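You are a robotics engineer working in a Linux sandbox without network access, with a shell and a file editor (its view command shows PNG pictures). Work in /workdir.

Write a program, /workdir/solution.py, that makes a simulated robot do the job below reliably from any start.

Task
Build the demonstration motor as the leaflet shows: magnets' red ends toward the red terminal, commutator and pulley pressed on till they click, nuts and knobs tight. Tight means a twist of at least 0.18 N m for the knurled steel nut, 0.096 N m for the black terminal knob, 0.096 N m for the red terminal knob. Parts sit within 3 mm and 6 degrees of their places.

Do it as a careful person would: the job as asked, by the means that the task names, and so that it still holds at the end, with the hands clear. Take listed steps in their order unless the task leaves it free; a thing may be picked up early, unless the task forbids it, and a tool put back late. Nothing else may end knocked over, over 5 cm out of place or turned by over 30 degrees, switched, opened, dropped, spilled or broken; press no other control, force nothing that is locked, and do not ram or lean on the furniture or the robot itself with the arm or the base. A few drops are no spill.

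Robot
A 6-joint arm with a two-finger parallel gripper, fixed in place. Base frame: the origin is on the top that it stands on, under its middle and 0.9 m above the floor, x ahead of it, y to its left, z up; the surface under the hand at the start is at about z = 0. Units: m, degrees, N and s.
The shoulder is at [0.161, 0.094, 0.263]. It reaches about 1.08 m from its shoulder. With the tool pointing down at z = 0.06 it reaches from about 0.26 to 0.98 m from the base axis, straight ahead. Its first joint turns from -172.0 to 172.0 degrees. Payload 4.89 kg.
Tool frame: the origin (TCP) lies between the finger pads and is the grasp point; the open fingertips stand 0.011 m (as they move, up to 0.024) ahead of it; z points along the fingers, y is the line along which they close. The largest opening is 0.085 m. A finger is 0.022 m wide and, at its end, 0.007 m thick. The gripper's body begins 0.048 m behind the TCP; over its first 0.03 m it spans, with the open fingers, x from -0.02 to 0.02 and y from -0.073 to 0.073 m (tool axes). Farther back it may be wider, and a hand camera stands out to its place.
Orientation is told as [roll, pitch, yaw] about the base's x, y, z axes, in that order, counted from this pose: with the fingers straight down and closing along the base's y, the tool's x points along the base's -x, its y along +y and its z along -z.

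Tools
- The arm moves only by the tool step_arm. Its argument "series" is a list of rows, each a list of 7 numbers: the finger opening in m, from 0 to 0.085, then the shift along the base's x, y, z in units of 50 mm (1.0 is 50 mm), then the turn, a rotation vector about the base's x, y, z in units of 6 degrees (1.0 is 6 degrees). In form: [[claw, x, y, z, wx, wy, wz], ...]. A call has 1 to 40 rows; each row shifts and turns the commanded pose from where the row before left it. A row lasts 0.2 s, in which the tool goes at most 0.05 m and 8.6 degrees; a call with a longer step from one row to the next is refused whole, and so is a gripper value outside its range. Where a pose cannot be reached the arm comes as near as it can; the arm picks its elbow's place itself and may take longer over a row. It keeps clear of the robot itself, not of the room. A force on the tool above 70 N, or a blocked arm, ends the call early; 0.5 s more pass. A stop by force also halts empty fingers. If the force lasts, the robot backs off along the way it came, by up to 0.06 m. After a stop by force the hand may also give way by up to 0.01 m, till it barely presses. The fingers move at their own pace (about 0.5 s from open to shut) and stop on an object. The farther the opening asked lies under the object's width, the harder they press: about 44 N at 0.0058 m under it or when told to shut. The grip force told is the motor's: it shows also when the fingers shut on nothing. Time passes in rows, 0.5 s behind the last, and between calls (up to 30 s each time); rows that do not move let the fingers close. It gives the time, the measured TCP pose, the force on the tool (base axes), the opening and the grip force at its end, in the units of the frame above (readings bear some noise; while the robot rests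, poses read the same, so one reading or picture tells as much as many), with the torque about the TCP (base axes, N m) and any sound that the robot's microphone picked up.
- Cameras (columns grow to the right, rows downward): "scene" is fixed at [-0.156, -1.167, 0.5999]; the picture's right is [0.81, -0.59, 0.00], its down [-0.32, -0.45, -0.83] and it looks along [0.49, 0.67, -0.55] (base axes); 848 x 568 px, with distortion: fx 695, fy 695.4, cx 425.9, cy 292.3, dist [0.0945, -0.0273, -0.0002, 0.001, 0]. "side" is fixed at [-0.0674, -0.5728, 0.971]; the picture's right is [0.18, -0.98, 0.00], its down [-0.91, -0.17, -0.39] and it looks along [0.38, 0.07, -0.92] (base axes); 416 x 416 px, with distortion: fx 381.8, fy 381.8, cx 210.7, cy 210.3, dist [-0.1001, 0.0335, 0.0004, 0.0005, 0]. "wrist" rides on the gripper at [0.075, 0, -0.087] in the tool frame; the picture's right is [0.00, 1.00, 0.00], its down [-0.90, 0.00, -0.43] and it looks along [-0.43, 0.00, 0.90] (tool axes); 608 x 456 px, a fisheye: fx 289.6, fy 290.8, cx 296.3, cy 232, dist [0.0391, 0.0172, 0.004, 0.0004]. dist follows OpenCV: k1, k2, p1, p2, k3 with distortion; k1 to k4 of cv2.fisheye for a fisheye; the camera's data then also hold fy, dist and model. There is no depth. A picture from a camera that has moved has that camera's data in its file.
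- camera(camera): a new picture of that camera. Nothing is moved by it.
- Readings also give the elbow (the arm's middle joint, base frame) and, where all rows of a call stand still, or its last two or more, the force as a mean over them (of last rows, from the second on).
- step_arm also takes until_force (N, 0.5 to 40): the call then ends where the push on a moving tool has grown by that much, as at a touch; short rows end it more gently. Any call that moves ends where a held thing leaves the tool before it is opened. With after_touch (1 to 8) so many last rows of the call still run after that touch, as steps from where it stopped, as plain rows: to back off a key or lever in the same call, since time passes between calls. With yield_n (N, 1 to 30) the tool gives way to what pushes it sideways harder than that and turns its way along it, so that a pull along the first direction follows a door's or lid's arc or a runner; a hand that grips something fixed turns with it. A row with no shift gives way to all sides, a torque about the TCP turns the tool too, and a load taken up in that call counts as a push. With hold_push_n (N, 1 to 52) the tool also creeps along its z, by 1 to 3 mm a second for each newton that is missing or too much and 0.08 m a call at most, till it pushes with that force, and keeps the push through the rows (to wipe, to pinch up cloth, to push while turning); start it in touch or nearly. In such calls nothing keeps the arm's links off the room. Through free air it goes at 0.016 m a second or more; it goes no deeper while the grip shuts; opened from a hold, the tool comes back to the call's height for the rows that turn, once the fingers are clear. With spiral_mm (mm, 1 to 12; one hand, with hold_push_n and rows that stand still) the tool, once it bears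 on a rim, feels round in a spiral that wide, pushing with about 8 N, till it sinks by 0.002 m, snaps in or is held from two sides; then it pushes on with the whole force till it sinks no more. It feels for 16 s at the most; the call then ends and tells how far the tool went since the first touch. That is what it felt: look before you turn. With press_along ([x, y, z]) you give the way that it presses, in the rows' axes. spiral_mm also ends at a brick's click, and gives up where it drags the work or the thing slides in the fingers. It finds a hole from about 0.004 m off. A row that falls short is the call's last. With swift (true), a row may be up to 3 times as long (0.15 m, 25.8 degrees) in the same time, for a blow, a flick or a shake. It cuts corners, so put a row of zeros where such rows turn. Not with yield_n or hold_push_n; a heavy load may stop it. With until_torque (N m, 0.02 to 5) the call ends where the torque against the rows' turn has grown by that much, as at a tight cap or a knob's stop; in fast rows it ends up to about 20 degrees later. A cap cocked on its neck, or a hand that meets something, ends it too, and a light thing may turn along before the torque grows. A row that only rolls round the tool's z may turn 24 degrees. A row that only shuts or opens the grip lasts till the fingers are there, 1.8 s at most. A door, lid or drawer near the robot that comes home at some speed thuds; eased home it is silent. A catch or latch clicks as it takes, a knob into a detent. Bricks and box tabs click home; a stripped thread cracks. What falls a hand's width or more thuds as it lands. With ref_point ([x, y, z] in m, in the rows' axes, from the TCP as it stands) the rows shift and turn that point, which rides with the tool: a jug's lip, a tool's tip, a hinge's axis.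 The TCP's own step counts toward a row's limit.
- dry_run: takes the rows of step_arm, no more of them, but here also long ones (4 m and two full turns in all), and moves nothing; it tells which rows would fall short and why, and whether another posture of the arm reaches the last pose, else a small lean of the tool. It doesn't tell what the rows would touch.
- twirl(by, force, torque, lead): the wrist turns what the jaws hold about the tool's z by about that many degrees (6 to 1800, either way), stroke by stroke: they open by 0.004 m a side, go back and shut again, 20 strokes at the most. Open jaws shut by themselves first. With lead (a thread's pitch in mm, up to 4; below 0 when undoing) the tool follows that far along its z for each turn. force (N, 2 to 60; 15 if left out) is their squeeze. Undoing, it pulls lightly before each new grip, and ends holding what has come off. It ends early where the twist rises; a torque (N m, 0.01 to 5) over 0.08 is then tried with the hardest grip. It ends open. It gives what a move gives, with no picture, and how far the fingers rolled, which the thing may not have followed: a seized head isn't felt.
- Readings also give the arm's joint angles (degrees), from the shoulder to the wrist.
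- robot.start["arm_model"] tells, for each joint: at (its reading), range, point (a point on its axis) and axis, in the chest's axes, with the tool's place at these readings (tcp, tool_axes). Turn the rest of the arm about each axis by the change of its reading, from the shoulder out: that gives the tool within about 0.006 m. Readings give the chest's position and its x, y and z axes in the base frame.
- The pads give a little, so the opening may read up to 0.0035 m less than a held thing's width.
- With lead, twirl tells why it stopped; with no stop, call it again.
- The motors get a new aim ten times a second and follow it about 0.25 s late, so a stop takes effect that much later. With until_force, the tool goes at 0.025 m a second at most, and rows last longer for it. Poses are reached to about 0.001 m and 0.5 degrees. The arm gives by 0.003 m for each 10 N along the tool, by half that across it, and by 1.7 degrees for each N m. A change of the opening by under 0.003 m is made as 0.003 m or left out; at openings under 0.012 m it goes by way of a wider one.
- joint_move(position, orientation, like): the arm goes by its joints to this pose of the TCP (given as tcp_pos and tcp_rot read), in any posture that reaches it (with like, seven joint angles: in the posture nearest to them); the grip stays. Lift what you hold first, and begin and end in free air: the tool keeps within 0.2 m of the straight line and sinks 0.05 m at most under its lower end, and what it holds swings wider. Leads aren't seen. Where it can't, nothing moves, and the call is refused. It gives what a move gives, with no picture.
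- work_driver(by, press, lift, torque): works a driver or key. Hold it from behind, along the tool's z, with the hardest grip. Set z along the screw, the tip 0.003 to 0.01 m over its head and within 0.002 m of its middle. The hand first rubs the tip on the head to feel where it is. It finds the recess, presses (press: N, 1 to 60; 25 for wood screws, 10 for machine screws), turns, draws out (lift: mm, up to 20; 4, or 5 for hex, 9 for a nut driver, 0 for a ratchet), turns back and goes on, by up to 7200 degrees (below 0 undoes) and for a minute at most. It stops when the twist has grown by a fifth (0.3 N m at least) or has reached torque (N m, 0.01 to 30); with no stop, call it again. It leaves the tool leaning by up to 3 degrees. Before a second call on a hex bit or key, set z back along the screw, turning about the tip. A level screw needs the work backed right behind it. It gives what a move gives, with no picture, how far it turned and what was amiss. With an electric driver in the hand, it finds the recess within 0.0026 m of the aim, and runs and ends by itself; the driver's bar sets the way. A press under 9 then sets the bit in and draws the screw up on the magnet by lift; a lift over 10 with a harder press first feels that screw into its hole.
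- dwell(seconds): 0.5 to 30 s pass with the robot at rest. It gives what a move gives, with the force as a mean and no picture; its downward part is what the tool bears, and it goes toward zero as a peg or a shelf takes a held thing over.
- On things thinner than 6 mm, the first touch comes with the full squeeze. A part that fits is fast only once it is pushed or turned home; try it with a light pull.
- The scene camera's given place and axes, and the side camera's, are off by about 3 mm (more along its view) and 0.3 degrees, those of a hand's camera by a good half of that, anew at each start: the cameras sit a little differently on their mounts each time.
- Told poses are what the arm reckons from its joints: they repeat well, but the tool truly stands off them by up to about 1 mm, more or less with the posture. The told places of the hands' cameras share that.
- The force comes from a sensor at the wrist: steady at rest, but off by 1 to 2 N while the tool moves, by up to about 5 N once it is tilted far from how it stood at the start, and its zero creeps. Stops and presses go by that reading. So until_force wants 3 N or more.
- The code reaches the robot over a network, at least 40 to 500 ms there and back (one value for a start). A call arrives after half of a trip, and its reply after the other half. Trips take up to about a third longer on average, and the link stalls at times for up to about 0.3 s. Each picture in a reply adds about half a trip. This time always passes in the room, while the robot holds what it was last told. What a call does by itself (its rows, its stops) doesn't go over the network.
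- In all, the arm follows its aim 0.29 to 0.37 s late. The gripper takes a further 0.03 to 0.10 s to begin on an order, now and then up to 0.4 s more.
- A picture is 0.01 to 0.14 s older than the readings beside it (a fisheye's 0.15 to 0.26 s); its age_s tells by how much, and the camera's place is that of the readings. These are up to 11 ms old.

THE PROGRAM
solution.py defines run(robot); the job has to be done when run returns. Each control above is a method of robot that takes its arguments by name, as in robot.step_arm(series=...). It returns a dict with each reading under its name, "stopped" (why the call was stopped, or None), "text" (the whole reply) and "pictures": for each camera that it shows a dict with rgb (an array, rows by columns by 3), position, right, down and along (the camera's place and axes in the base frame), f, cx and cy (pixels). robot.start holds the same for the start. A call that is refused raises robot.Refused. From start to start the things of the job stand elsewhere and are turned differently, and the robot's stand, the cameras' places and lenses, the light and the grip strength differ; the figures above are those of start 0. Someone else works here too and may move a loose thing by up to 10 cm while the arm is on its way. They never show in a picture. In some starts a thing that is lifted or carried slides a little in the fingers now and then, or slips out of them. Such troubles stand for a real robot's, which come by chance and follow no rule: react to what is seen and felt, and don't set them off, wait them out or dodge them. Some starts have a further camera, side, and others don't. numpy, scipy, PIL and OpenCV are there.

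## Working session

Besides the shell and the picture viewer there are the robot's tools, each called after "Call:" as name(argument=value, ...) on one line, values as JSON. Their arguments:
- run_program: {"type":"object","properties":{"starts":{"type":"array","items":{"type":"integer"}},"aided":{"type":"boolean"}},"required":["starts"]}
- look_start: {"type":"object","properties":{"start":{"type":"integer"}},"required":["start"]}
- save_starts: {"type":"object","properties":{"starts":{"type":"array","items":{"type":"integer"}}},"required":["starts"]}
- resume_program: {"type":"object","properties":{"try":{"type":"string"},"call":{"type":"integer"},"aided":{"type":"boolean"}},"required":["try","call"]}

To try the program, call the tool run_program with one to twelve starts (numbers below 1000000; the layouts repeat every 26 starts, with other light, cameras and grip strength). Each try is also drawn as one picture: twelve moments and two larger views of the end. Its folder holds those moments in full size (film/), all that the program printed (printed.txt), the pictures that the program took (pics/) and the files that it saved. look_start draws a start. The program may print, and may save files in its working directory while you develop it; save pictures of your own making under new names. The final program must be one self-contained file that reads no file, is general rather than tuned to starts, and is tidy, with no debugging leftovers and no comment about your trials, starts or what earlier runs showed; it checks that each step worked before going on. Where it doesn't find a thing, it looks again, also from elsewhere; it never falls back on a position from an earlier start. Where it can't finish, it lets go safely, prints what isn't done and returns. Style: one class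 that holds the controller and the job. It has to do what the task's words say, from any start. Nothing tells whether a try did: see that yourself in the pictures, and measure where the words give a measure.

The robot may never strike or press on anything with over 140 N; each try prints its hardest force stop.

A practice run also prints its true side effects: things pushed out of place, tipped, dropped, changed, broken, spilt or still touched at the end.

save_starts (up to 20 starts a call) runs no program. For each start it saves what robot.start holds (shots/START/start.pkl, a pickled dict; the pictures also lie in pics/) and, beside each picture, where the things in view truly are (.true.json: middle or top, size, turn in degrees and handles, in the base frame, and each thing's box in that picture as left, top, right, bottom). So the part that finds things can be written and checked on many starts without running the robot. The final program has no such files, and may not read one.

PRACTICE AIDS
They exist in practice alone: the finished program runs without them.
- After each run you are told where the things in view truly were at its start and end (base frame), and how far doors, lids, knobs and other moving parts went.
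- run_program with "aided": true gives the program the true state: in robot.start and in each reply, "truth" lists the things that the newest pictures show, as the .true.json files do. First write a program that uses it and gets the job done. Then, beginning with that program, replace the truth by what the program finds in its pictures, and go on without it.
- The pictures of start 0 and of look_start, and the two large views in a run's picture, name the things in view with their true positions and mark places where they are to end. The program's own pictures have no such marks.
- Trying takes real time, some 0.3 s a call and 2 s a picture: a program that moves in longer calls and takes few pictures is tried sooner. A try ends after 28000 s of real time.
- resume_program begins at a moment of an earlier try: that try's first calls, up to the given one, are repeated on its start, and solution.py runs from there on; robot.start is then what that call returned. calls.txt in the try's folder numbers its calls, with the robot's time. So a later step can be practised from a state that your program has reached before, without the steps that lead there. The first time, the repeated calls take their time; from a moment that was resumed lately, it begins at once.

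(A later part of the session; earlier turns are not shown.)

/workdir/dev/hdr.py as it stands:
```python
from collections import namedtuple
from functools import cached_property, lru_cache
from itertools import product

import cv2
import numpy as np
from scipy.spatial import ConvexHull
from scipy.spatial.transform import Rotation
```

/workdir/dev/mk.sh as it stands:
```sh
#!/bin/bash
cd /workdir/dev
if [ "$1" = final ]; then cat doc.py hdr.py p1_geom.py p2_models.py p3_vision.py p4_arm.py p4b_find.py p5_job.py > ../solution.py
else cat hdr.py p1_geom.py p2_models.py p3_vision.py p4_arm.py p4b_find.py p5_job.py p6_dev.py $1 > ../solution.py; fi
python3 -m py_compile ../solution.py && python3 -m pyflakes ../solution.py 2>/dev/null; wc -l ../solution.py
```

```bash
cd /workdir/dev; cat p4b_find.py p6_dev.py rl.py tplan.py ed.py lib.py
```

```text
# ---------------------------------------------------------------- finding things

class Sweep:
    """The shades that some pictures show at the points of a box over the bench."""

    def __init__(self, views, pose, low, high, cell, heights):
        self.cell, self.yaw = cell, yaw_of(pose)
        grid = np.meshgrid(*(np.arange(a, b, cell) for a, b in zip(low, high)), heights, indexing="ij")
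        self.points = apply(pose, np.stack(grid, -1))
        self.shades = []
        for view in views:
            pixels = view.pixel(view.project(self.points))
            weight = view.clear[pixels] * np.clip(0.25 / norm(self.points - view.eye), 0.5, 1) ** 2
            self.shades.append((np.flatnonzero(weight), weight[weight > 0], view.shade[pixels][weight > 0]))

    def evidence(self, paints):
        """For each point, how well the pictures agree that it has one of these paints (-1 to 1)."""
        table = paint_table()[paints].max(0)
        total, weights = np.zeros((2, self.points.size // 3), np.float32)
        for seen, weight, shade in self.shades:
            total[seen] += weight * table[shade]
            weights[seen] += weight
        return (total / (weights + 0.3)).reshape(self.points.shape[:3])

    def inside(self, thing, margin):
        near = norm(self.points - thing.middle) < thing.shape.radius + margin
        near[near] = thing.depth_of(self.points[near]) > -margin
        return near

    def blobs(self, kind, free):
        """For each point, how likely the heart of a thing of this kind lies there (0 to 2)."""
        evidence = self.evidence(kind.paints) + 1
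        centre, round_it = (cv2.GaussianBlur(layer, (0, 0), k * kind.girth / self.cell).reshape(evidence.shape)
                            for k, layer in ((0.8, evidence * free), (3, evidence)))
        return centre - 0.8 * round_it

    def footprints(self, kind, free, count):
        """The poses at which a large thing's outline fits best round a patch of its paint."""
        evidence = np.where(free, self.evidence(kind.paints), 0)[..., 0].clip(0, 1).astype(np.float32)
        half = (kind.shape.high - kind.shape.low)[:2] / 2
        reach = int((norm(half) + 0.02) / self.cell)
        offsets = np.moveaxis(np.mgrid[-reach:reach + 1, -reach:reach + 1], 0, -1) * self.cell
        fits = []
        for yaw in range(0, 180, 2):
            outside = (np.abs(offsets @ flat(yaw=yaw)[:2, :2]) - half).max(-1)
            stencil = np.clip(-outside / self.cell, -0.5, 0.5) * (outside < 0.02)
            fits.append(cv2.filter2D(evidence, -1, stencil / stencil[stencil > 0].sum(), borderType=cv2.BORDER_CONSTANT))
        fit, yaws, points = np.max(fits, 0), 2 * np.argmax(fits, 0), self.points[:, :, 0]
        poses = []
        while len(poses) < count and fit.max() > 0.12:
            best = np.unravel_index(fit.argmax(), fit.shape)
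            poses.append(flat(*points[best][:2], 0, yaws[best] + self.yaw))
            fit[norm(points - points[best]) < half.min()] = 0
        return poses


def rough_scores(shape, poses, views):
    """A quick measure, for many poses at once, of how much of the pictures a shape accounts for."""
    turns, places = poses[:, :3, :3].transpose(0, 2, 1), poses[:, None, :3, 3]
    faces, edges = shape.few_faces, shape.few_edges
    scores = np.zeros(len(poses))
    for view in views:
        eye = (view.eye - places) @ poses[:, :3, :3]
        area = np.maximum(dot(unit(eye - faces["point"]), faces["area"]), 0)
        pixels = view.pixel(view.project(faces["point"] @ turns + places))
        paint = paint_table()[faces["paint"], view.shade[pixels]] * view.clear[pixels]
        scores += 4 * (area * paint).sum(1) / norm(faces["area"]).sum()
        left, right = (eye[:, 0] @ edges[side].T > dot(edges["point"], edges[side]) for side in ("left", "right"))
        which, edge = np.nonzero(left != right)
        spots, ends = (view.project((points[edge, None] @ turns[which] + places[which])[:, 0])
                       for points in (edges["point"], edges["point"] + edges["run"]))
        plain = view.edges_at(spots, unit(ends - spots)[:, ::-1] * [1, -1])
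        scores += np.bincount(which, plain, len(poses)) / (np.bincount(which, minlength=len(poses)) + 1)
    return scores / len(views)


@lru_cache(maxsize=None)
def attitudes(kind):
    """Orientations of every sort, each with the kind's heart at the origin."""
    spins = [flat(yaw=yaw) for yaw in ([0] if kind.round else range(0, 360, 24))]
    return np.array([tipped(axis) @ spin for axis in sphere(100) for spin in spins]) @ frame(-kind.heart)


def resting(kind, rests, place, floor):
    """Poses of a part in these rests on the floor, turned every way, with its heart over a place."""
    levels = {floor.under(place, margin).round(3) for margin in (-0.012, 0, kind.shape.radius / 2)}
    poses = [flat(*place[:2], level, yaw) @ shifted(rest, -apply(rest, kind.heart) * [1, 1, 0])
             for rest in rests for level in levels if level < place[2] + 0.02
             for yaw in range(0, 360, 360 if kind.round and abs(rest[2, 2]) > 0.99 else 10)]
    return np.reshape(poses, (-1, 4, 4))


def rough_poses(kind, poses, views, spread, count):
    """From the best of these poses, a few that account better for the pictures, found by ever smaller random steps."""
    dice = np.random.default_rng(0)
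    order, chosen = np.argsort(-rough_scores(kind.shape, poses, views)), []
    for pose in poses[order[:200]]:
        if len(chosen) < count and all(kind.angle_between(pose, other) > 30 or abs((pose - other)[2] @ [*kind.heart, 1]) > 4 * MM for other in chosen):
            chosen.append(pose)
    best, tries = np.array(chosen), 40
    spread = np.r_[np.multiply(spread[:3], max(MM, kind.shape.radius / 20)), np.radians(spread[3:])]
    for size in (1, 1, 0.7, 0.5, 0.35, 0.25, 0.15):
        steps = dice.normal(size=(len(best), tries, 6)) * size * spread
        steps[:, 0] = 0
        poses = np.repeat(best @ frame(kind.heart), tries, 0)
        poses[:, :3, :3] = Rotation.from_rotvec(steps[..., 3:].reshape(-1, 3)).as_matrix() @ poses[:, :3, :3]
        poses[:, :3, 3] += steps[..., :3].reshape(-1, 3)
        poses = poses @ frame(-kind.heart)
        winners = rough_scores(kind.shape, poses, views).reshape(-1, tries).argmax(1)
        best = poses[np.arange(len(best)) * tries + winners]
    return list(best)


def table_colour(views, centre, radius):
    """The commonest colour that these pictures of one camera show on the bench round a point."""
    points = np.mgrid[-radius:radius:60j, -radius:radius:60j, 0:1].reshape(3, -1).T + centre * [1, 1, 0]
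    colours = np.vstack([view.smooth[view.pixel(view.project(points))][view.sees(points)] for view in views])
    offness = tones(colours) - tones(TABLE_COLOUR)
    likely = (norm(offness[:, 1:]) < 0.25) & (np.abs(offness[:, 0]) < 0.7)
    if likely.sum() < 50:
        return TABLE_COLOUR
    colours, offness = colours[likely], offness[likely]
    some = offness[::1 + len(offness) // 400, 1:]
    alike = norm(some[:, None] - offness[:, 1:]) < 0.025
    bare = alike[(alike.sum(1) * np.exp(-(norm(some) / 0.2) ** 2)).argmax()]
    return np.median(colours[bare & (offness[:, 0] >= np.median(offness[bare, 0]))], 0)


def clearest(views, thing, others, count, least=0.0):
    """Sightings of a thing in the pictures that show most of it."""
    points = apply(thing.pose, thing.shape.few_faces["point"][:60])
    near = sorted(views, key=lambda view: -(view.sees(points) / norm(points - view.eye)).sum())[:count + 3]
    sightings = [Sighting(thing, view, others) for view in near]
    sightings = [sighting for sighting in sightings if sighting.share(thing.pose) > least]
    return sorted(sightings, key=lambda s: -s.share(thing.pose) / norm(s.view.eye - thing.middle))[:count]


def merit(sightings, pose):
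    """From about 0.2 for a chance likeness to 1 for a thing that the pictures show just so."""
    edges, paint = likeness(sightings, pose)
    return 0.65 * edges + 0.35 * paint


def support(sightings, pose):
    """How much of the pictures a pose explains, to choose between poses that look nearly the same."""
    length, borne_out, _, painted = sum((s.match(pose) for s in sightings), np.zeros(4))
    return borne_out - 0.35 * length + 0.2 * painted


Guess = namedtuple("Guess", "score thing")


class Bench:
    """What is known to be where."""

    LOW, HIGH = np.array([-0.42, -0.38]), np.array([0.5, 0.42])
    GONE, DOUBTFUL, SURE = 0.33, 0.45, 0.68

    def __init__(self):
        self.base = None
        self.fixtures = [Thing(PEDESTAL, np.eye(4))]
        self.loose, self.built = [], []

    def things(self, but=None):
        return [thing for thing in [self.base, *self.fixtures, *self.built, *self.loose] if thing not in (None, but)]

    def missing(self, kind):
        return kind.count - sum(thing.kind is kind for thing in self.things())

    def move_base(self, pose):
        for thing in self.built:
            thing.pose = pose @ inverse(self.base.pose) @ thing.pose
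        self.base.pose = pose

    @staticmethod
    def find_large(kinds, views, sweep, free, tries, others):
        """The large thing of one of these kinds whose outline the pictures bear out best, or None."""
        best = 0, None
        for footprint in sweep.footprints(kinds[0], free, tries):
            for kind, yaw in product(kinds, (0, 180)):
                thing = Thing(kind, footprint @ flat(yaw=yaw) @ frame(-kind.shape.middle * [1, 1, 0]))
                sightings = clearest(views, thing, others, 4)
                for slide in (0, -0.02, 0.02) if kind is LEAFLET else (0,):
                    pose = fit_edges(sightings, thing.pose @ flat(slide), (6, 6, 0, 0, 0, 2), (6, 4, 3, 2))
                    length, borne_out, _, _ = sum((s.match(pose) for s in sightings), np.zeros(4))
                    if borne_out - 0.2 * length > best[0]:
                        best = borne_out - 0.2 * length, Thing(kind, pose)
        return best[1]

    def find_base(self, views, guess):
        """The base, if the pictures show it near a pose."""
        sweep = Sweep(views, guess, (-0.3, -0.25), (0.3, 0.25), 4 * MM, [PLATE * MM])
        base = self.find_large([BASE], views, sweep, True, 1, [])
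        return base if base and merit(clearest(views, base, [], 3), base.pose) > self.GONE else None

    def find_fixtures(self, views):
        for kinds, height, tries in (((PLAIN_TRAY, FITTED_TRAY), 9 * MM, 1), ((RACK,), 18 * MM, 1), ((LEAFLET,), 0, 3)):
            sweep = Sweep(views, self.base.pose, (-0.9, -0.35), (0.55, 0.5), 5 * MM, [height])
            for _ in range(sum(self.missing(kind) for kind in kinds)):
                free = Terrain(self.things(), self.base.middle, 1.0, 4 * MM).under(sweep.points, 0.01) == 0
                found = self.find_large([kind for kind in kinds if self.missing(kind)], views, sweep, free, tries, self.things())
                self.fixtures += [found] if found else []

    def identify(self, kind, place, views, floor):
        """The best guess for a part of this kind near a place: upright, else in another rest, else any way round."""
        sightings = clearest(views, Thing(kind, frame(place - kind.heart)), self.things(), 4)
        best = Guess(0, None)
        for rests, count, favour in ((kind.rests[:1], 3, 0.05), (kind.rests[1:], 5, 0.02), (None, 5 if kind.round else 10, 0)):
            spread, centre = (3, 3, 0.2, 0, 0, 8) if rests else (3, 3, 3, 12, 12, 12), place
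            for _ in range(2):
                if len(sightings) < 2 or best.score > self.SURE:
                    break
                poses = resting(kind, rests, centre, floor) if rests else frame(centre) @ attitudes(kind)
                if not len(poses):
                    break
                poses = rough_poses(kind, poses, [s.view for s in sightings[:3]], spread, count)
                poses = [fit_edges(sightings, pose, spread, (4, 3, 2)) for pose in poses]
                rating = lambda pose: merit(sightings, pose) - self.unrest(kind, pose, floor) + favour
                pose = max(poses, key=rating)
                if rating(pose) < max(0.3, best.score - 0.15):
                    break
                pose = self.polish(kind, pose, sightings, spread)
                best = max(best, Guess(rating(pose), Thing(kind, pose)), key=lambda guess: guess.score)
                centre, before = apply(pose, kind.heart), centre
                if norm((centre - before)[:2]) < 5 * MM:
                    break
        return best

    @staticmethod
    def polish(kind, pose, sightings, spread):
        """Tries the poses that are easily taken for this one: turned over, or slid along the part's own axes."""
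        slides = np.vstack([np.eye(3), -np.eye(3)]) * max(4 * MM, kind.shape.radius / 8)
        for changes in (kind.lookalikes, [np.eye(4), *map(frame, slides)]):
            poses = [pose @ change for change in changes if spread[2] > 1 or abs((pose @ change - pose)[2, 3]) < MM
                     or change[:3, :3].trace() < 0]
            pose = max((fit_edges(sightings, pose, spread, (3, 2, 1.5)) for pose in poses), key=lambda p: support(sightings, p))
        return pose

    @staticmethod
    def unrest(kind, pose, floor):
        """A fine for a pose at which a part would float over the things under it, or sink into them."""
        floating, sunk = (floor.headroom(pose[None], kind.shape.probes, margin)[0] for margin in (0.006, -0.012))
        return 25 * max(floating - 2 * MM, -sunk - 2 * MM, 0)

    def find_parts(self, views, low, high, heights):
        """Looks for the missing parts in a box that is given in the base's frame."""
        sweep = Sweep(views, self.base.pose, np.maximum(low, self.LOW), np.minimum(high, self.HIGH), 4 * MM, heights)
        decor = [thing for thing in self.fixtures if thing.kind in (RACK, LEAFLET, PEDESTAL)]
        free = Terrain(decor, self.base.middle, 0.7, 4 * MM).under(sweep.points, 4 * MM) == 0
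        for thing in self.things():
            free &= ~sweep.inside(thing, -3 * MM if thing.kind not in PARTS else 4 * MM)
        for kind in filter(self.missing, PARTS):
            rivals = [other for other in PARTS if other.paints == kind.paints and self.missing(other)]
            floor = Terrain(self.things(), self.base.middle, 0.7, 2 * MM)
            alike = [thing for thing in self.loose if set(thing.kind.paints) & set(kind.paints)]
            explained = Terrain(alike, self.base.middle, 0.7, 4 * MM).under(sweep.points, 4 * MM) > 0
            blobs, guesses = sweep.blobs(kind, free & ~explained), []
            for _ in range(self.missing(kind) + 4):
                if blobs.max() < 0.15 or sum(guess.score > self.SURE for guess in guesses) >= self.missing(kind):
                    break
                place = sweep.points[np.unravel_index(blobs.argmax(), blobs.shape)]
                blobs[norm(sweep.points - place) < 3 * kind.girth] = 0
                guess = max((self.identify(rival, place, views, floor) for rival in rivals), key=lambda g: g.score)
                if guess.score > self.DOUBTFUL:
                    blobs[sweep.inside(guess.thing, 8 * MM)] = 0
                    guesses += [guess] * (guess.thing.kind is kind)
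            for score, thing in sorted(guesses, key=lambda g: -g.score):
                if self.missing(kind) and not self.overlaps(thing):
                    thing.doubtful = score < self.SURE or kind.tilt(thing.pose) > 5
                    self.loose.append(thing)
                    free &= ~sweep.inside(thing, 4 * MM)

    def overlaps(self, thing):
        points = apply(thing.pose, thing.shape.few_faces["point"])
        return any((other.depth_of(points) > -MM).mean() > 0.25 for other in self.loose + self.built)

    def review(self, views):
        """Follows the loose parts that these pictures show well. Forgets, and returns, those that are gone."""
        gone = []
        for thing in self.loose:
            near = [view for view in views if norm(view.eye - thing.middle) < 0.33]
            sightings = clearest(near, thing, self.things(but=thing), 3, least=0.6)
            turn = 0 if thing.kind.round and tilt_of(thing.pose) < 5 else 2
            pose = fit_edges(sightings, thing.pose, (2, 2, 0, 0, 0, turn), (4, 3, 2, 1.5))
            if sightings and merit(sightings, pose) < self.GONE:
                gone.append(thing)
            elif any(norm((sighting.view.eye - thing.middle)[:2]) < 0.12 for sighting in sightings):
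                thing.pose = pose
        self.loose = [thing for thing in self.loose if thing not in gone]
        return gone

    def confirms(self, part, views):
        """Whether nothing in the pictures speaks against a part being where it is taken to be."""
        sightings = clearest(views, part, self.things(but=part), 3, least=0.25)
        pose = fit_edges(sightings, part.pose, (1, 1, 1, 1, 1, 1), (3, 2, 1.5))
        return not sightings or merit(sightings, pose) > self.GONE and norm(apply(pose, part.shape.middle) - part.middle) < 3 * MM


# ---- dev only
import pickle, sys, time, traceback
np.set_printoptions(precision=1, suppress=True, linewidth=200)
LOG = open("log.txt", "w", buffering=1)
def log(*a): print(*a, file=LOG)
def inb(M, p): return (apply(inverse(M.bench.base.pose), p) * 1000).round(1) if M.bench.base else (np.array(p) * 1000).round()
class Spy:
    def __init__(s, robot): s.r = robot; s.start = robot.start; s.Refused = robot.Refused; s.states = []; s.npic = 0; s.n = 0; s.pending = []; s.t0 = time.time()
    def snap(s):
        M = s.M
        for p in s.pending:
            p.update(things=[((t.kind.name if t.kind else None), t.pose.copy()) for t in M.bench.things()], held=M.held and (M.held.kind.name, M.held.pose.copy()), mount=M.mount.copy(), table=M.table)
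            s.states.append(p)
        if s.pending: pickle.dump(s.states, open("states.pkl", "wb"))
        s.pending = []
    def __getattr__(s, name):
        def call(**k):
            s.snap(); r = getattr(s.r, name)(**k); s.n += 1; M = s.M
            who = [f.name for f in traceback.extract_stack()[:-1] if f.name not in ("send", "persist", "build", "run", "<module>", "carry_out", "wrapper", "bring", "_run_code", "_run_module_as_main")][-3:]
            if name == "camera":
                s.npic += 1; s.pending.append(dict(n=s.npic, tool=M.tool, width=M.reading["width"], who=who, time=M.reading["time"], meta={a: b for a, b in r["pictures"]["wrist"].items() if a != "rgb"})); log("   pic", s.npic, "/".join(who))
            elif name == "dry_run": log("   dry", str(r.get("would fall short"))[:200])
            else:
                known = ("time", "tcp_", "force", "torque", "width", "grasp_f", "joint", "elbow", "chest", "mean force")
                extra = [l.replace("the force on the tool changed by as much as was asked; the commanded pose now lies on the row's line, as far along as the tool got", "touch")[:110] for l in r["text"].split("\n") if not l.startswith(known)]
                old = M.reading; M.reading = r; T = M.tool; M.reading = old
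                part = " part %s" % inb(M, (T @ inverse(M.hold))[:3, 3]) if M.held else ""
                opts = {a: b for a, b in k.items() if a not in ("series", "press_along")}
                log("  #%d t%.0f %s %s n%d tcp %s%s F%s Tz%.2f w%.1f j7 %.0f" % (s.n, r["time"], "/".join(who), opts or "", len(k.get("series", [])), inb(M, r["tcp_pos"]), part, np.array(r.get("mean force", r["force"])), r["torque"][2], r["width"] * 1000, r["joint angles"][-1]), *extra)
            return r
        return call
def hook(cls, name, after):
    old = getattr(cls, name)
    def wrapper(self, *a, **k):
        t = time.process_time(); before = (self.held.pose.copy() if getattr(self, "held", None) else None, self.bench.base.pose.copy() if getattr(self, "bench", None) and self.bench.base else None)
        r = old(self, *a, **k); after(self, r, a, before, time.process_time() - t); return r
    setattr(cls, name, wrapper)
def _follow(M, r, a, b, dt):
    sg = Sighting(Thing(M.outline, M.held.pose), a[0], M.bench.things(), held=True); R = M.tool[:3, :3].T; m = M.held.shape.middle
    log("   follow snug %.2f slid" % sg.snugness(M.held.pose), R @ (apply(M.held.pose, m) - apply(b[0], m)) * 1000, R @ turn_between(b[0], M.held.pose))
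hook(MotorBuilder, "follow", _follow)
hook(MotorBuilder, "locate_base", lambda M, r, a, b, dt: log("   base", r, (M.bench.base.pose - b[1])[:3, 3] * 1000, "%.2f" % (yaw_of(M.bench.base.pose) - yaw_of(b[1])), "like %.2f" % likeness([Sighting(M.bench.base, v, M.bench.things(but=M.bench.base) + [M.held] * bool(M.held)) for v in a[0]], M.bench.base.pose)[0]))
hook(MotorBuilder, "locate_rotor", lambda M, r, a, b, dt: log("   rotor top", inb(M, r)))
hook(MotorBuilder, "plan", lambda M, r, a, b, dt: log("   plan", a[0].kind.name, inb(M, a[0].middle), "tilt %.0f" % a[0].kind.tilt(a[0].pose), r and "cost %.1f w%.0f gap %.0f lean %.0f/%.0f leeway %.3f" % (r.cost, r.width * 1000, r.gap * 1000, lean_of(r.part.pose @ r.grasp), lean_of(r.goal @ r.hold), Posture(r.part.pose @ r.grasp).leeway), "cpu %.1f" % dt))
hook(MotorBuilder, "free_stroke", lambda M, r, a, b, dt: log("   stroke", r[1], "roll %.0f" % Posture(r[0]).roll))
def _stock(M, r, a, b, dt): log("   mount", M.mount * 1000, "table", M.table, "base", M.bench.base.pose[:3, 3] * 1000, "%.1f" % yaw_of(M.bench.base.pose), [(t.kind.name, inb(M, t.pose[:3, 3])) for t in M.bench.fixtures], "cpu %.0f" % dt)
hook(MotorBuilder, "take_stock", _stock)
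def _identify(B, r, a, b, dt):
    if r.score > .35: log("     guess", a[0].name, (apply(inverse(B.base.pose), r.thing.middle) * 1000).round(), "tilt %.0f score %.2f" % (a[0].tilt(r.thing.pose), r.score))
hook(Bench, "identify", _identify)
hook(Bench, "find_parts", lambda B, r, a, b, dt: log("   find_parts missing", [k.name for k in PARTS if B.missing(k)], "cpu %.0f" % dt))
def _review(B, r, a, b, dt):
    out = []
    for t in B.loose + r:
        sg = clearest([v for v in a[0] if norm(v.eye - t.middle) < .33], t, B.things(but=t), 3, least=.6)
        if sg and (m := merit(sg, t.pose)) < .5: out.append("%s %.2f%s" % (t.kind.name, m, " GONE" * (t in r)))
    if out: log("   review", out)
hook(Bench, "review", _review)
def _confirms(B, r, a, b, dt):
    sg = clearest(a[1], a[0], B.things(but=a[0]), 3, least=.25); p = fit_edges(sg, a[0].pose, (1, 1, 1, 1, 1, 1), (3, 2, 1.5))
    log("   confirms", a[0].kind.name, r, len(sg), "%.2f" % merit(sg, p), (apply(p, a[0].shape.middle) - a[0].middle) * 1000, "at", (apply(inverse(B.base.pose), a[0].pose[:3, 3]) * 1000))
hook(Bench, "confirms", _confirms)
def _say(M, text):
    text = str(text); log("== t%.0f [%.0f s real, cpu %.0f] %s" % (M.reading["time"], time.time() - M.robot.t0, time.process_time(), text))
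    if not text.endswith(": done"): print("%.0f %s" % (M.reading["time"], text))
MotorBuilder.say = _say
def run(robot):
    spy = Spy(robot); M = spy.M = MotorBuilder(spy)
    try: M.build()
    except Exception: log(traceback.format_exc()); print(traceback.format_exc()[-900:])
    spy.snap()
from lib import *
import glob,json
from PIL import Image
np.set_printoptions(precision=2,suppress=True,linewidth=200)
KN={k.name:k for k in PARTS+[BASE,LEAFLET,PLAIN_TRAY,FITTED_TRAY,RACK,PEDESTAL]}
class Run:
    def __init__(s,name):
        s.d=glob.glob('/workdir/runs/*'+name)[-1] if not os.path.isdir('/workdir/runs/'+name) else '/workdir/runs/'+name
        s.S={p['n']:p for p in pickle.load(open(s.d+'/states.pkl','rb'))}; s.files=sorted(glob.glob(s.d+'/pics/*wrist*.png'),key=lambda f:int(os.path.basename(f).split('_')[0]))
        s.off=len(s.files)-max(s.S)
    def view(s,n):
        p=s.S[n]; pic=dict(p['meta'],rgb=np.array(Image.open(s.files[n-1+s.off]).convert('RGB'))); v=View(pic,p['width']); v.picture=pic; v.mount(p['mount']); v.balance(p['table']); return v
    def bench(s,n):
        b=Bench(); b.fixtures=[]; T=[Thing(KN[k] if k else MotorBuilder.UNSEEN,P) for k,P in s.S[n]['things']]
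        for t in T:
            if t.kind is BASE: b.base=t
            elif t.kind in PARTS: (b.built if any(st.kind is t.kind and norm((t.middle-Thing(t.kind,b.base.pose@st.pose).middle)[:2])<.008 for st in leaflet_steps()) else b.loose).append(t)
            else: b.fixtures.append(t)
        return b
    def held(s,n):
        h=s.S[n]['held']; return h and Thing(KN[h[0]],h[1])
    def M(s,n):
        class R: pass
        r=R(); T=s.S[n]['tool']; r.start=dict(tcp_pos=T[:3,3],tcp_rot=Rotation.from_matrix((T@HAND_DOWN)[:3,:3]).as_euler('xyz',degrees=True),width=s.S[n]['width'],time=0); M=MotorBuilder(r); M.bench=s.bench(n); M.mount=s.S[n]['mount']; M.table=s.S[n]['table']; return M
    def show(s,n,around=None,size=None,z=1.5):
        v=s.view(n); b=s.bench(n); T=[t for t in b.things() if t.kind and t.kind is not PEDESTAL]+[s.held(n)]*bool(s.held(n))
        if around is None: lo=np.zeros(2); dim=tuple(int(k) for k in v.size*z)
        else: lo=v.project(around)-size/z/2; dim=(size,size)
        im=cv2.warpAffine((255*(v.picture['rgb']/255.)**.75).astype(np.uint8),np.array([[z,0,-lo[0]*z],[0,z,-lo[1]*z]]),dim,flags=cv2.INTER_CUBIC)
        for t in T:
            e=Sighting(t,v,[o for o in T if o is not t],held=True).edges(t.pose,2)
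            for p in ((v.project(e[0])-lo)*z if e else []):
                if abs(p).max()<3000: cv2.circle(im,tuple(int(q*16) for q in p),8,(255,0,255),-1,cv2.LINE_AA,4)
        cv2.putText(im,str(n),(4,16),0,.55,(255,255,0),2); return im
from tp import *
KN={k.name:k for k in PARTS}
class R: pass
for S in map(int,sys.argv[1:]):
    b,V=bench(S); b.loose=[Thing(KN[n],p) for n,p in pickle.load(open('/tmp/loose%d.pkl'%S,'rb'))]
    r=R(); r.start=pickle.load(open('/workdir/shots/%d/start.pkl'%(S%26),'rb')); M=MotorBuilder(r); M.bench=b; t00=time.time(); out=[]
    for st in M.steps:
        parts=[p for p in b.loose if p.kind is st.kind]; t0=time.time()
        if not parts: out.append(st.name+' MISSING'); b.built.append(Thing(st.kind,b.base.pose@st.pose)); st.part=b.built[-1]; continue
        p=M.direct_plan(parts,st); tag=''
        if not p:
            for rest,part in product(sorted(st.kind.rests,key=st.kind.tilt),parts):
                goals=M.resting_places(part,rest); goals=goals[:1] if part.kind.round and tilt_of(rest)<1 else goals
                p=M.plan(part,[g@f for g in goals for f in part.kind.flips],70)
                if p: tag='STAGE(t%.0f>%.0f)'%(st.kind.tilt(part.pose),st.kind.tilt(rest)); break
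        if p: part=p.part; out.append('%s %s%.1f l%.0f/%.0f g%.0f %.1fs'%(st.name[-5:],tag,p.cost,lean_of(part.pose@p.grasp),lean_of(p.goal@p.hold),p.gap*1000,time.time()-t0))
        else: part=parts[0]; out.append(st.name+' NO PLAN')
        b.loose.remove(part); M.record(st)
        if st.twist:
            try: out[-1]+=' stroke %d'%M.free_stroke(st)[1]
            except Setback as e: out[-1]+=' NOSTROKE'
    print(S,'%.0fs'%(time.time()-t00),'; '.join(out))
def sub(f,a,b):
    s=open(f).read(); assert s.count(a)==1,(f,a,s.count(a)); open(f,'w').write(s.replace(a,b))
def cut(f,a,b,new):
    s=open(f).read(); assert s.count(a)==1,(f,a,s.count(a)); i=s.index(a); j=s.index(b,i+1) if b else len(s); open(f,'w').write(s[:i]+new+s[j:])
import sys,time,pickle,os
for _f in ('hdr','p1_geom','p2_models','p3_vision','p4_arm','p4b_find','p5_job'):
    exec(compile(open('/workdir/dev/%s.py'%_f).read(),'/workdir/dev/'+_f+'.py','exec'))
from tl import save,tile,plane,Cam,load
```

```bash
cd /workdir/dev; ./mk.sh
```

```text
1993 ../solution.py
```

Call:
run_program(starts=[0,4,27,6])

```text
start 0: the program ran to its end; ended at 1122 s after 492 calls; force stops 0; side effects: none; picture: runs/026_start0/film.png
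truly, at the start (base frame, m): bearing cup middle [0.419, -0.575, 0.01], turned 103.0 degrees; wound rotor middle [0.431, -0.624, 0.059], turned 177.0 degrees; pole shoe middle [0.451, -0.469, 0.023], turned 133.0 degrees; bar magnet middle [0.438, -0.261, 0.017], turned -151.0 degrees; brush holder middle [0.379, -0.718, 0.043], turned 90.0 degrees; bridge pillar middle [0.432, -0.704, 0.048], turned -90.0 degrees; pole shoe middle [0.268, -0.273, 0.032], turned -56.0 degrees; bar magnet middle [0.344, -0.366, 0.017], turned 119.0 degrees; brush holder middle [0.325, -0.718, 0.043], turned 90.0 degrees; bridge pillar middle [0.432, -0.77, 0.048], turned -90.0 degrees; bearing bridge middle [0.317, -0.775, 0.022], turned -90.0 degrees; flanged bush middle [0.105, -0.584, 0.009], turned -44.0 degrees; copper commutator middle [0.377, -0.234, 0.008], turned -118.0 degrees; knurled steel nut middle [0.289, -0.876, 0.007], turned -49.0 degrees; black terminal knob middle [0.379, -0.624, 0.009], turned -27.0 degrees; knurled steel nut middle [0.363, -0.885, 0.007], turned -80.0 degrees
truly, at the end (base frame, m): bearing cup middle [0.281, -0.525, 0.03], turned 118.0 degrees; wound rotor middle [0.281, -0.525, 0.083], turned 145.0 degrees; pole shoe middle [0.282, -0.495, 0.043], turned 91.0 degrees; bar magnet middle [0.282, -0.6, 0.046], turned -90.0 degrees; brush holder middle [0.252, -0.499, 0.054], turned 140.0 degrees; bridge pillar middle [0.229, -0.524, 0.059], turned -154.0 degrees; pole shoe middle [0.281, -0.554, 0.043], turned -90.0 degrees; bar magnet middle [0.282, -0.45, 0.046], turned -90.0 degrees; brush holder middle [0.312, -0.55, 0.054], turned -40.0 degrees; bridge pillar middle [0.334, -0.525, 0.059], turned -130.0 degrees; bearing bridge middle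 [0.282, -0.525, 0.101], turned -90.0 degrees; flanged bush middle [0.282, -0.525, 0.107], turned -34.0 degrees; copper commutator middle [0.281, -0.525, 0.08], turned -75.0 degrees; knurled steel nut middle [0.334, -0.525, 0.112], turned -78.0 degrees; black terminal knob middle [0.379, -0.624, 0.009], turned -27.0 degrees; knurled steel nut middle [0.23, -0.525, 0.112], turned -126.0 degrees
110 taking the bearing cup: the fingers didn't close on it as they should
287 as the bar magnet is held, the hand has no room at its place
377 moving the commutator to where it can be taken better
744 something isn't where it was
1037 moving the pulley to where it can be taken better
1112 the arm has no way there
1112 the arm has no way there
1112 the arm has no way there
1112 the arm has no way there
1112 the arm has no way there
1112 the arm has no way there
1112 the arm has no way there
1112 the arm has no way there
1112 the arm has no way there
1112 the arm has no way there
1112 the arm has no way there
1112 the arm has no way there
1112 giving up: too many setbacks
1121 not done: red knob, black knob

start 4: the program ran to its end; ended at 1367 s after 598 calls; force stops 0; side effects: none; picture: runs/026_start4/film.png
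truly, at the start (base frame, m): bearing cup middle [0.172, -0.428, 0.019], turned 80.0 degrees; wound rotor middle [0.35, -0.6, 0.059], turned -120.0 degrees; pole shoe middle [0.345, -0.779, 0.023], turned 45.0 degrees; bar magnet middle [0.037, -0.437, 0.008], turned -165.0 degrees; brush holder middle [0.34, -0.868, 0.043], turned 92.0 degrees; bridge pillar middle [0.393, -0.852, 0.048], turned -88.0 degrees; pole shoe middle [0.215, -0.391, 0.032], turned 98.0 degrees; bar magnet middle [0.097, -0.575, 0.008], turned -124.0 degrees; brush holder middle [0.287, -0.87, 0.043], turned 92.0 degrees; bridge pillar middle [0.395, -0.918, 0.048], turned -88.0 degrees; bearing bridge middle [0.281, -0.927, 0.022], turned -88.0 degrees; flanged bush middle [0.131, -0.689, 0.009], turned 75.0 degrees; copper commutator middle [0.392, -0.504, 0.017], turned -172.0 degrees; knurled steel nut middle [0.384, -0.704, 0.007], turned 36.0 degrees; black terminal knob middle [0.443, -0.408, 0.009], turned 91.0 degrees; knurled steel nut middle [-0.004, -0.858, 0.007], turned -26.0 degrees
truly, at the end (base frame, m): bearing cup middle [0.23, -0.673, 0.03], turned 122.0 degrees; wound rotor middle [0.23, -0.673, 0.083], turned -135.0 degrees; pole shoe middle [0.231, -0.644, 0.043], turned 89.0 degrees; bar magnet middle [0.232, -0.599, 0.046], turned -91.0 degrees; brush holder middle [0.201, -0.648, 0.054], turned 139.0 degrees; bridge pillar middle [0.283, -0.675, 0.059], turned -135.0 degrees; pole shoe middle [0.23, -0.704, 0.043], turned -91.0 degrees; bar magnet middle [0.229, -0.748, 0.046], turned -91.0 degrees; brush holder middle [0.26, -0.699, 0.054], turned -41.0 degrees; bridge pillar middle [0.178, -0.672, 0.059], turned -86.0 degrees; bearing bridge middle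 [0.231, -0.673, 0.101], turned -91.0 degrees; flanged bush middle [0.23, -0.673, 0.107], turned 124.0 degrees; copper commutator middle [0.23, -0.673, 0.08], turned 168.0 degrees; knurled steel nut middle [0.178, -0.673, 0.112], turned -8.0 degrees; black terminal knob middle [0.184, -0.577, 0.037], turned 0.0 degrees; knurled steel nut middle [0.282, -0.674, 0.112], turned -35.0 degrees
149 the pole shoe slipped out of the fingers
220 moving the pole shoe to where it can be taken better
264 moving the pole shoe to where it can be taken better
1367 the motor is built

start 27: the program ran to its end; ended at 1470 s after 568 calls; force stops 0; side effects: none; picture: runs/026_start27/film.png
truly, at the start (base frame, m): bearing cup middle [0.025, -0.511, 0.01], turned -115.0 degrees; wound rotor middle [0.474, -0.36, 0.059], turned -78.0 degrees; pole shoe middle [0.206, -0.468, 0.032], turned 63.0 degrees; bar magnet middle [0.325, -0.341, 0.016], turned 75.0 degrees; brush holder middle [0.329, -0.818, 0.043], turned 90.0 degrees; bridge pillar middle [0.382, -0.804, 0.048], turned -90.0 degrees; pole shoe middle [0.366, -0.538, 0.023], turned -106.0 degrees; bar magnet middle [0.131, -0.386, 0.017], turned -64.0 degrees; brush holder middle [0.275, -0.818, 0.043], turned 90.0 degrees; bridge pillar middle [0.382, -0.87, 0.048], turned -90.0 degrees; bearing bridge middle [0.267, -0.875, 0.022], turned -90.0 degrees; flanged bush middle [0.02, -0.736, 0.009], turned 106.0 degrees; copper commutator middle [0.128, -0.472, 0.017], turned -160.0 degrees; knurled steel nut middle [0.087, -0.652, 0.007], turned 103.0 degrees; black terminal knob middle [0.363, -0.591, 0.009], turned 77.0 degrees; knurled steel nut middle [0.002, -0.82, 0.007], turned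 109.0 degrees
truly, at the end (base frame, m): bearing cup middle [0.23, -0.624, 0.03], turned -106.0 degrees; wound rotor middle [0.23, -0.624, 0.083], turned -116.0 degrees; pole shoe middle [0.23, -0.594, 0.043], turned 88.0 degrees; bar magnet middle [0.231, -0.549, 0.046], turned -91.0 degrees; brush holder middle [0.201, -0.598, 0.054], turned 138.0 degrees; bridge pillar middle [0.282, -0.626, 0.059], turned -136.0 degrees; pole shoe middle [0.229, -0.654, 0.043], turned -91.0 degrees; bar magnet middle [0.228, -0.699, 0.046], turned -91.0 degrees; brush holder middle [0.26, -0.65, 0.054], turned -41.0 degrees; bridge pillar middle [0.178, -0.623, 0.059], turned -144.0 degrees; bearing bridge middle [0.23, -0.624, 0.101], turned -91.0 degrees; flanged bush middle [0.23, -0.624, 0.107], turned 117.0 degrees; copper commutator middle [0.23, -0.624, 0.08], turned 148.0 degrees; knurled steel nut middle [0.282, -0.625, 0.112], turned 85.0 degrees; black terminal knob middle [0.184, -0.527, 0.037], turned 90.0 degrees; knurled steel nut middle [0.178, -0.623, 0.112], turned 82.0 degrees
272 moving the bar magnet to where it can be taken better
1470 the motor is built

start 6: the program ran to its end; ended at 1660 s after 814 calls; force stops 0; side effects: none; picture: runs/026_start6/film.png
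truly, at the start (base frame, m): bearing cup middle [0.508, -0.341, 0.01], turned -78.0 degrees; wound rotor middle [0.742, -0.243, 0.059], turned 31.0 degrees; pole shoe middle [0.455, -0.076, 0.023], turned 4.0 degrees; bar magnet middle [0.511, -0.405, 0.008], turned -144.0 degrees; brush holder middle [0.837, -0.378, 0.043], turned 138.0 degrees; bridge pillar middle [0.862, -0.33, 0.048], turned -42.0 degrees; pole shoe middle [0.562, -0.121, 0.032], turned 130.0 degrees; bar magnet middle [0.42, -0.194, 0.017], turned -91.0 degrees; brush holder middle [0.801, -0.418, 0.043], turned 138.0 degrees; bridge pillar middle [0.911, -0.374, 0.048], turned -42.0 degrees; bearing bridge middle [0.837, -0.463, 0.022], turned -42.0 degrees; flanged bush middle [0.571, -0.427, 0.009], turned -133.0 degrees; copper commutator middle [0.709, -0.183, 0.008], turned 54.0 degrees; knurled steel nut middle [0.863, -0.57, 0.007], turned 152.0 degrees; black terminal knob middle [0.35, -0.38, 0.009], turned -86.0 degrees; knurled steel nut middle [1.002, -0.362, 0.007], turned -19.0 degrees
truly, at the end (base frame, m): bearing cup middle [0.642, -0.313, 0.03], turned -35.0 degrees; wound rotor middle [0.642, -0.314, 0.083], turned 22.0 degrees; pole shoe middle [0.663, -0.334, 0.043], turned -46.0 degrees; bar magnet middle [0.695, -0.366, 0.046], turned -44.0 degrees; brush holder middle [0.602, -0.316, 0.054], turned -175.0 degrees; bridge pillar middle [0.679, -0.276, 0.059], turned -98.0 degrees; pole shoe middle [0.62, -0.292, 0.043], turned 135.0 degrees; bar magnet middle [0.588, -0.26, 0.046], turned -45.0 degrees; brush holder middle [0.68, -0.309, 0.054], turned 5.0 degrees; bridge pillar middle [0.604, -0.35, 0.059], turned -104.0 degrees; bearing bridge middle [0.641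, -0.314, 0.102], turned -45.0 degrees; flanged bush middle [0.641, -0.314, 0.107], turned -106.0 degrees; copper commutator middle [0.642, -0.314, 0.08], turned -12.0 degrees; knurled steel nut middle [0.863, -0.57, 0.007], turned 152.0 degrees; black terminal knob middle [0.35, -0.38, 0.009], turned -86.0 degrees; knurled steel nut middle [1.002, -0.362, 0.007], turned -19.0 degrees
245 the bar magnet slipped out of the fingers
599 something isn't where it was
623 something isn't where it was
872 no knurled nut was found
931 something isn't where it was
1008 something isn't where it was
1082 something isn't where it was
1159 something isn't where it was
1194 something isn't where it was
1268 something isn't where it was
1345 something isn't where it was
1381 something isn't where it was
1416 something isn't where it was
1493 something isn't where it was
1655 no knurled nut was found
1655 giving up: too many setbacks
1660 not done: first nut, second nut, pulley, red knob, black knob
```

```bash
cd /workdir/runs; grep -n "==" 026_start0/log.txt | tail -40; tail -30 026_start0/log.txt | cut -c1-260
```

```text
67:== t110 [201 s real, cpu 33] taking the bearing cup: the fingers didn't close on it as they should
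108:== t166 [280 s real, cpu 41] bearing cup: done
134:== t196 [327 s real, cpu 45] first pole shoe: done
159:== t225 [376 s real, cpu 46] second pole shoe: done
190:== t265 [442 s real, cpu 49] first magnet: done
207:== t287 [481 s real, cpu 50] as the bar magnet is held, the hand has no room at its place
254:== t345 [594 s real, cpu 54] second magnet: done
281:== t377 [642 s real, cpu 57] rotor: done
284:== t377 [643 s real, cpu 59] moving the commutator to where it can be taken better
341:== t455 [767 s real, cpu 63] commutator: done
369:== t490 [819 s real, cpu 66] first brush holder: done
396:== t526 [878 s real, cpu 67] second brush holder: done
419:== t560 [932 s real, cpu 71] first pillar: done
441:== t592 [987 s real, cpu 73] second pillar: done
472:== t628 [1046 s real, cpu 77] bridge: done
524:== t706 [1163 s real, cpu 86] flanged bush: done
556:== t744 [1219 s real, cpu 94] something isn't where it was
633:== t895 [1537 s real, cpu 104] first nut: done
685:== t1021 [1798 s real, cpu 107] second nut: done
700:== t1037 [1819 s real, cpu 111] moving the pulley to where it can be taken better
755:== t1112 [1939 s real, cpu 116] pulley: done
757:== t1112 [1939 s real, cpu 116] the arm has no way there
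759:== t1112 [1940 s real, cpu 117] the arm has no way there
761:== t1112 [1940 s real, cpu 117] the arm has no way there
763:== t1112 [1941 s real, cpu 118] the arm has no way there
765:== t1112 [1941 s real, cpu 118] the arm has no way there
767:== t1112 [1942 s real, cpu 119] the arm has no way there
769:== t1112 [1942 s real, cpu 119] the arm has no way there
771:== t1112 [1943 s real, cpu 120] the arm has no way there
773:== t1112 [1943 s real, cpu 120] the arm has no way there
775:== t1112 [1944 s real, cpu 121] the arm has no way there
777:== t1112 [1944 s real, cpu 121] the arm has no way there
779:== t1112 [1945 s real, cpu 122] the arm has no way there
780:== t1112 [1945 s real, cpu 122] giving up: too many setbacks
782:== t1121 [1951 s real, cpu 122] not done: red knob, black knob
   base True [ 0.3  0.2 -0.4] 0.17 like 0.70
   confirms pulley True 1 0.68 [0.1 0.8 1.7] at [  0.   0. 132.]
== t1112 [1939 s real, cpu 116] pulley: done
   plan red knob [250.6 228.    9. ] tilt 0 cost 8.6 w20 gap 12 lean 23/22 leeway 0.016 cpu 0.3
== t1112 [1939 s real, cpu 116] the arm has no way there
   plan red knob [250.6 228.    9. ] tilt 0 cost 8.6 w20 gap 12 lean 23/22 leeway 0.016 cpu 0.3
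== t1112 [1940 s real, cpu 117] the arm has no way there
   plan red knob [250.6 228.    9. ] tilt 0 cost 8.6 w20 gap 12 lean 23/22 leeway 0.016 cpu 0.3
== t1112 [1940 s real, cpu 117] the arm has no way there
   plan red knob [250.6 228.    9. ] tilt 0 cost 8.6 w20 gap 12 lean 23/22 leeway 0.016 cpu 0.3
== t1112 [1941 s real, cpu 118] the arm has no way there
   plan red knob [250.6 228.    9. ] tilt 0 cost 8.6 w20 gap 12 lean 23/22 leeway 0.016 cpu 0.3
== t1112 [1941 s real, cpu 118] the arm has no way there
   plan red knob [250.6 228.    9. ] tilt 0 cost 8.6 w20 gap 12 lean 23/22 leeway 0.016 cpu 0.3
== t1112 [1942 s real, cpu 119] the arm has no way there
   plan red knob [250.6 228.    9. ] tilt 0 cost 8.6 w20 gap 12 lean 23/22 leeway 0.016 cpu 0.3
== t1112 [1942 s real, cpu 119] the arm has no way there
   plan red knob [250.6 228.    9. ] tilt 0 cost 8.6 w20 gap 12 lean 23/22 leeway 0.016 cpu 0.3
== t1112 [1943 s real, cpu 120] the arm has no way there
   plan red knob [250.6 228.    9. ] tilt 0 cost 8.6 w20 gap 12 lean 23/22 leeway 0.016 cpu 0.3
== t1112 [1943 s real, cpu 120] the arm has no way there
   plan red knob [250.6 228.    9. ] tilt 0 cost 8.6 w20 gap 12 lean 23/22 leeway 0.016 cpu 0.3
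== t1112 [1944 s real, cpu 121] the arm has no way there
   plan red knob [250.6 228.    9. ] tilt 0 cost 8.6 w20 gap 12 lean 23/22 leeway 0.016 cpu 0.3
== t1112 [1944 s real, cpu 121] the arm has no way there
   plan red knob [250.6 228.    9. ] tilt 0 cost 8.6 w20 gap 12 lean 23/22 leeway 0.016 cpu 0.3
== t1112 [1945 s real, cpu 122] the arm has no way there
== t1112 [1945 s real, cpu 122] giving up: too many setbacks
  #492 t1121 withdraw/stand_clear/travel  n7 tcp [  3.8   0.6 266.5] F[0.1 0.7 0.2] Tz-0.01 w43.6 j7 -6
== t1121 [1951 s real, cpu 122] not done: red knob, black knob
```

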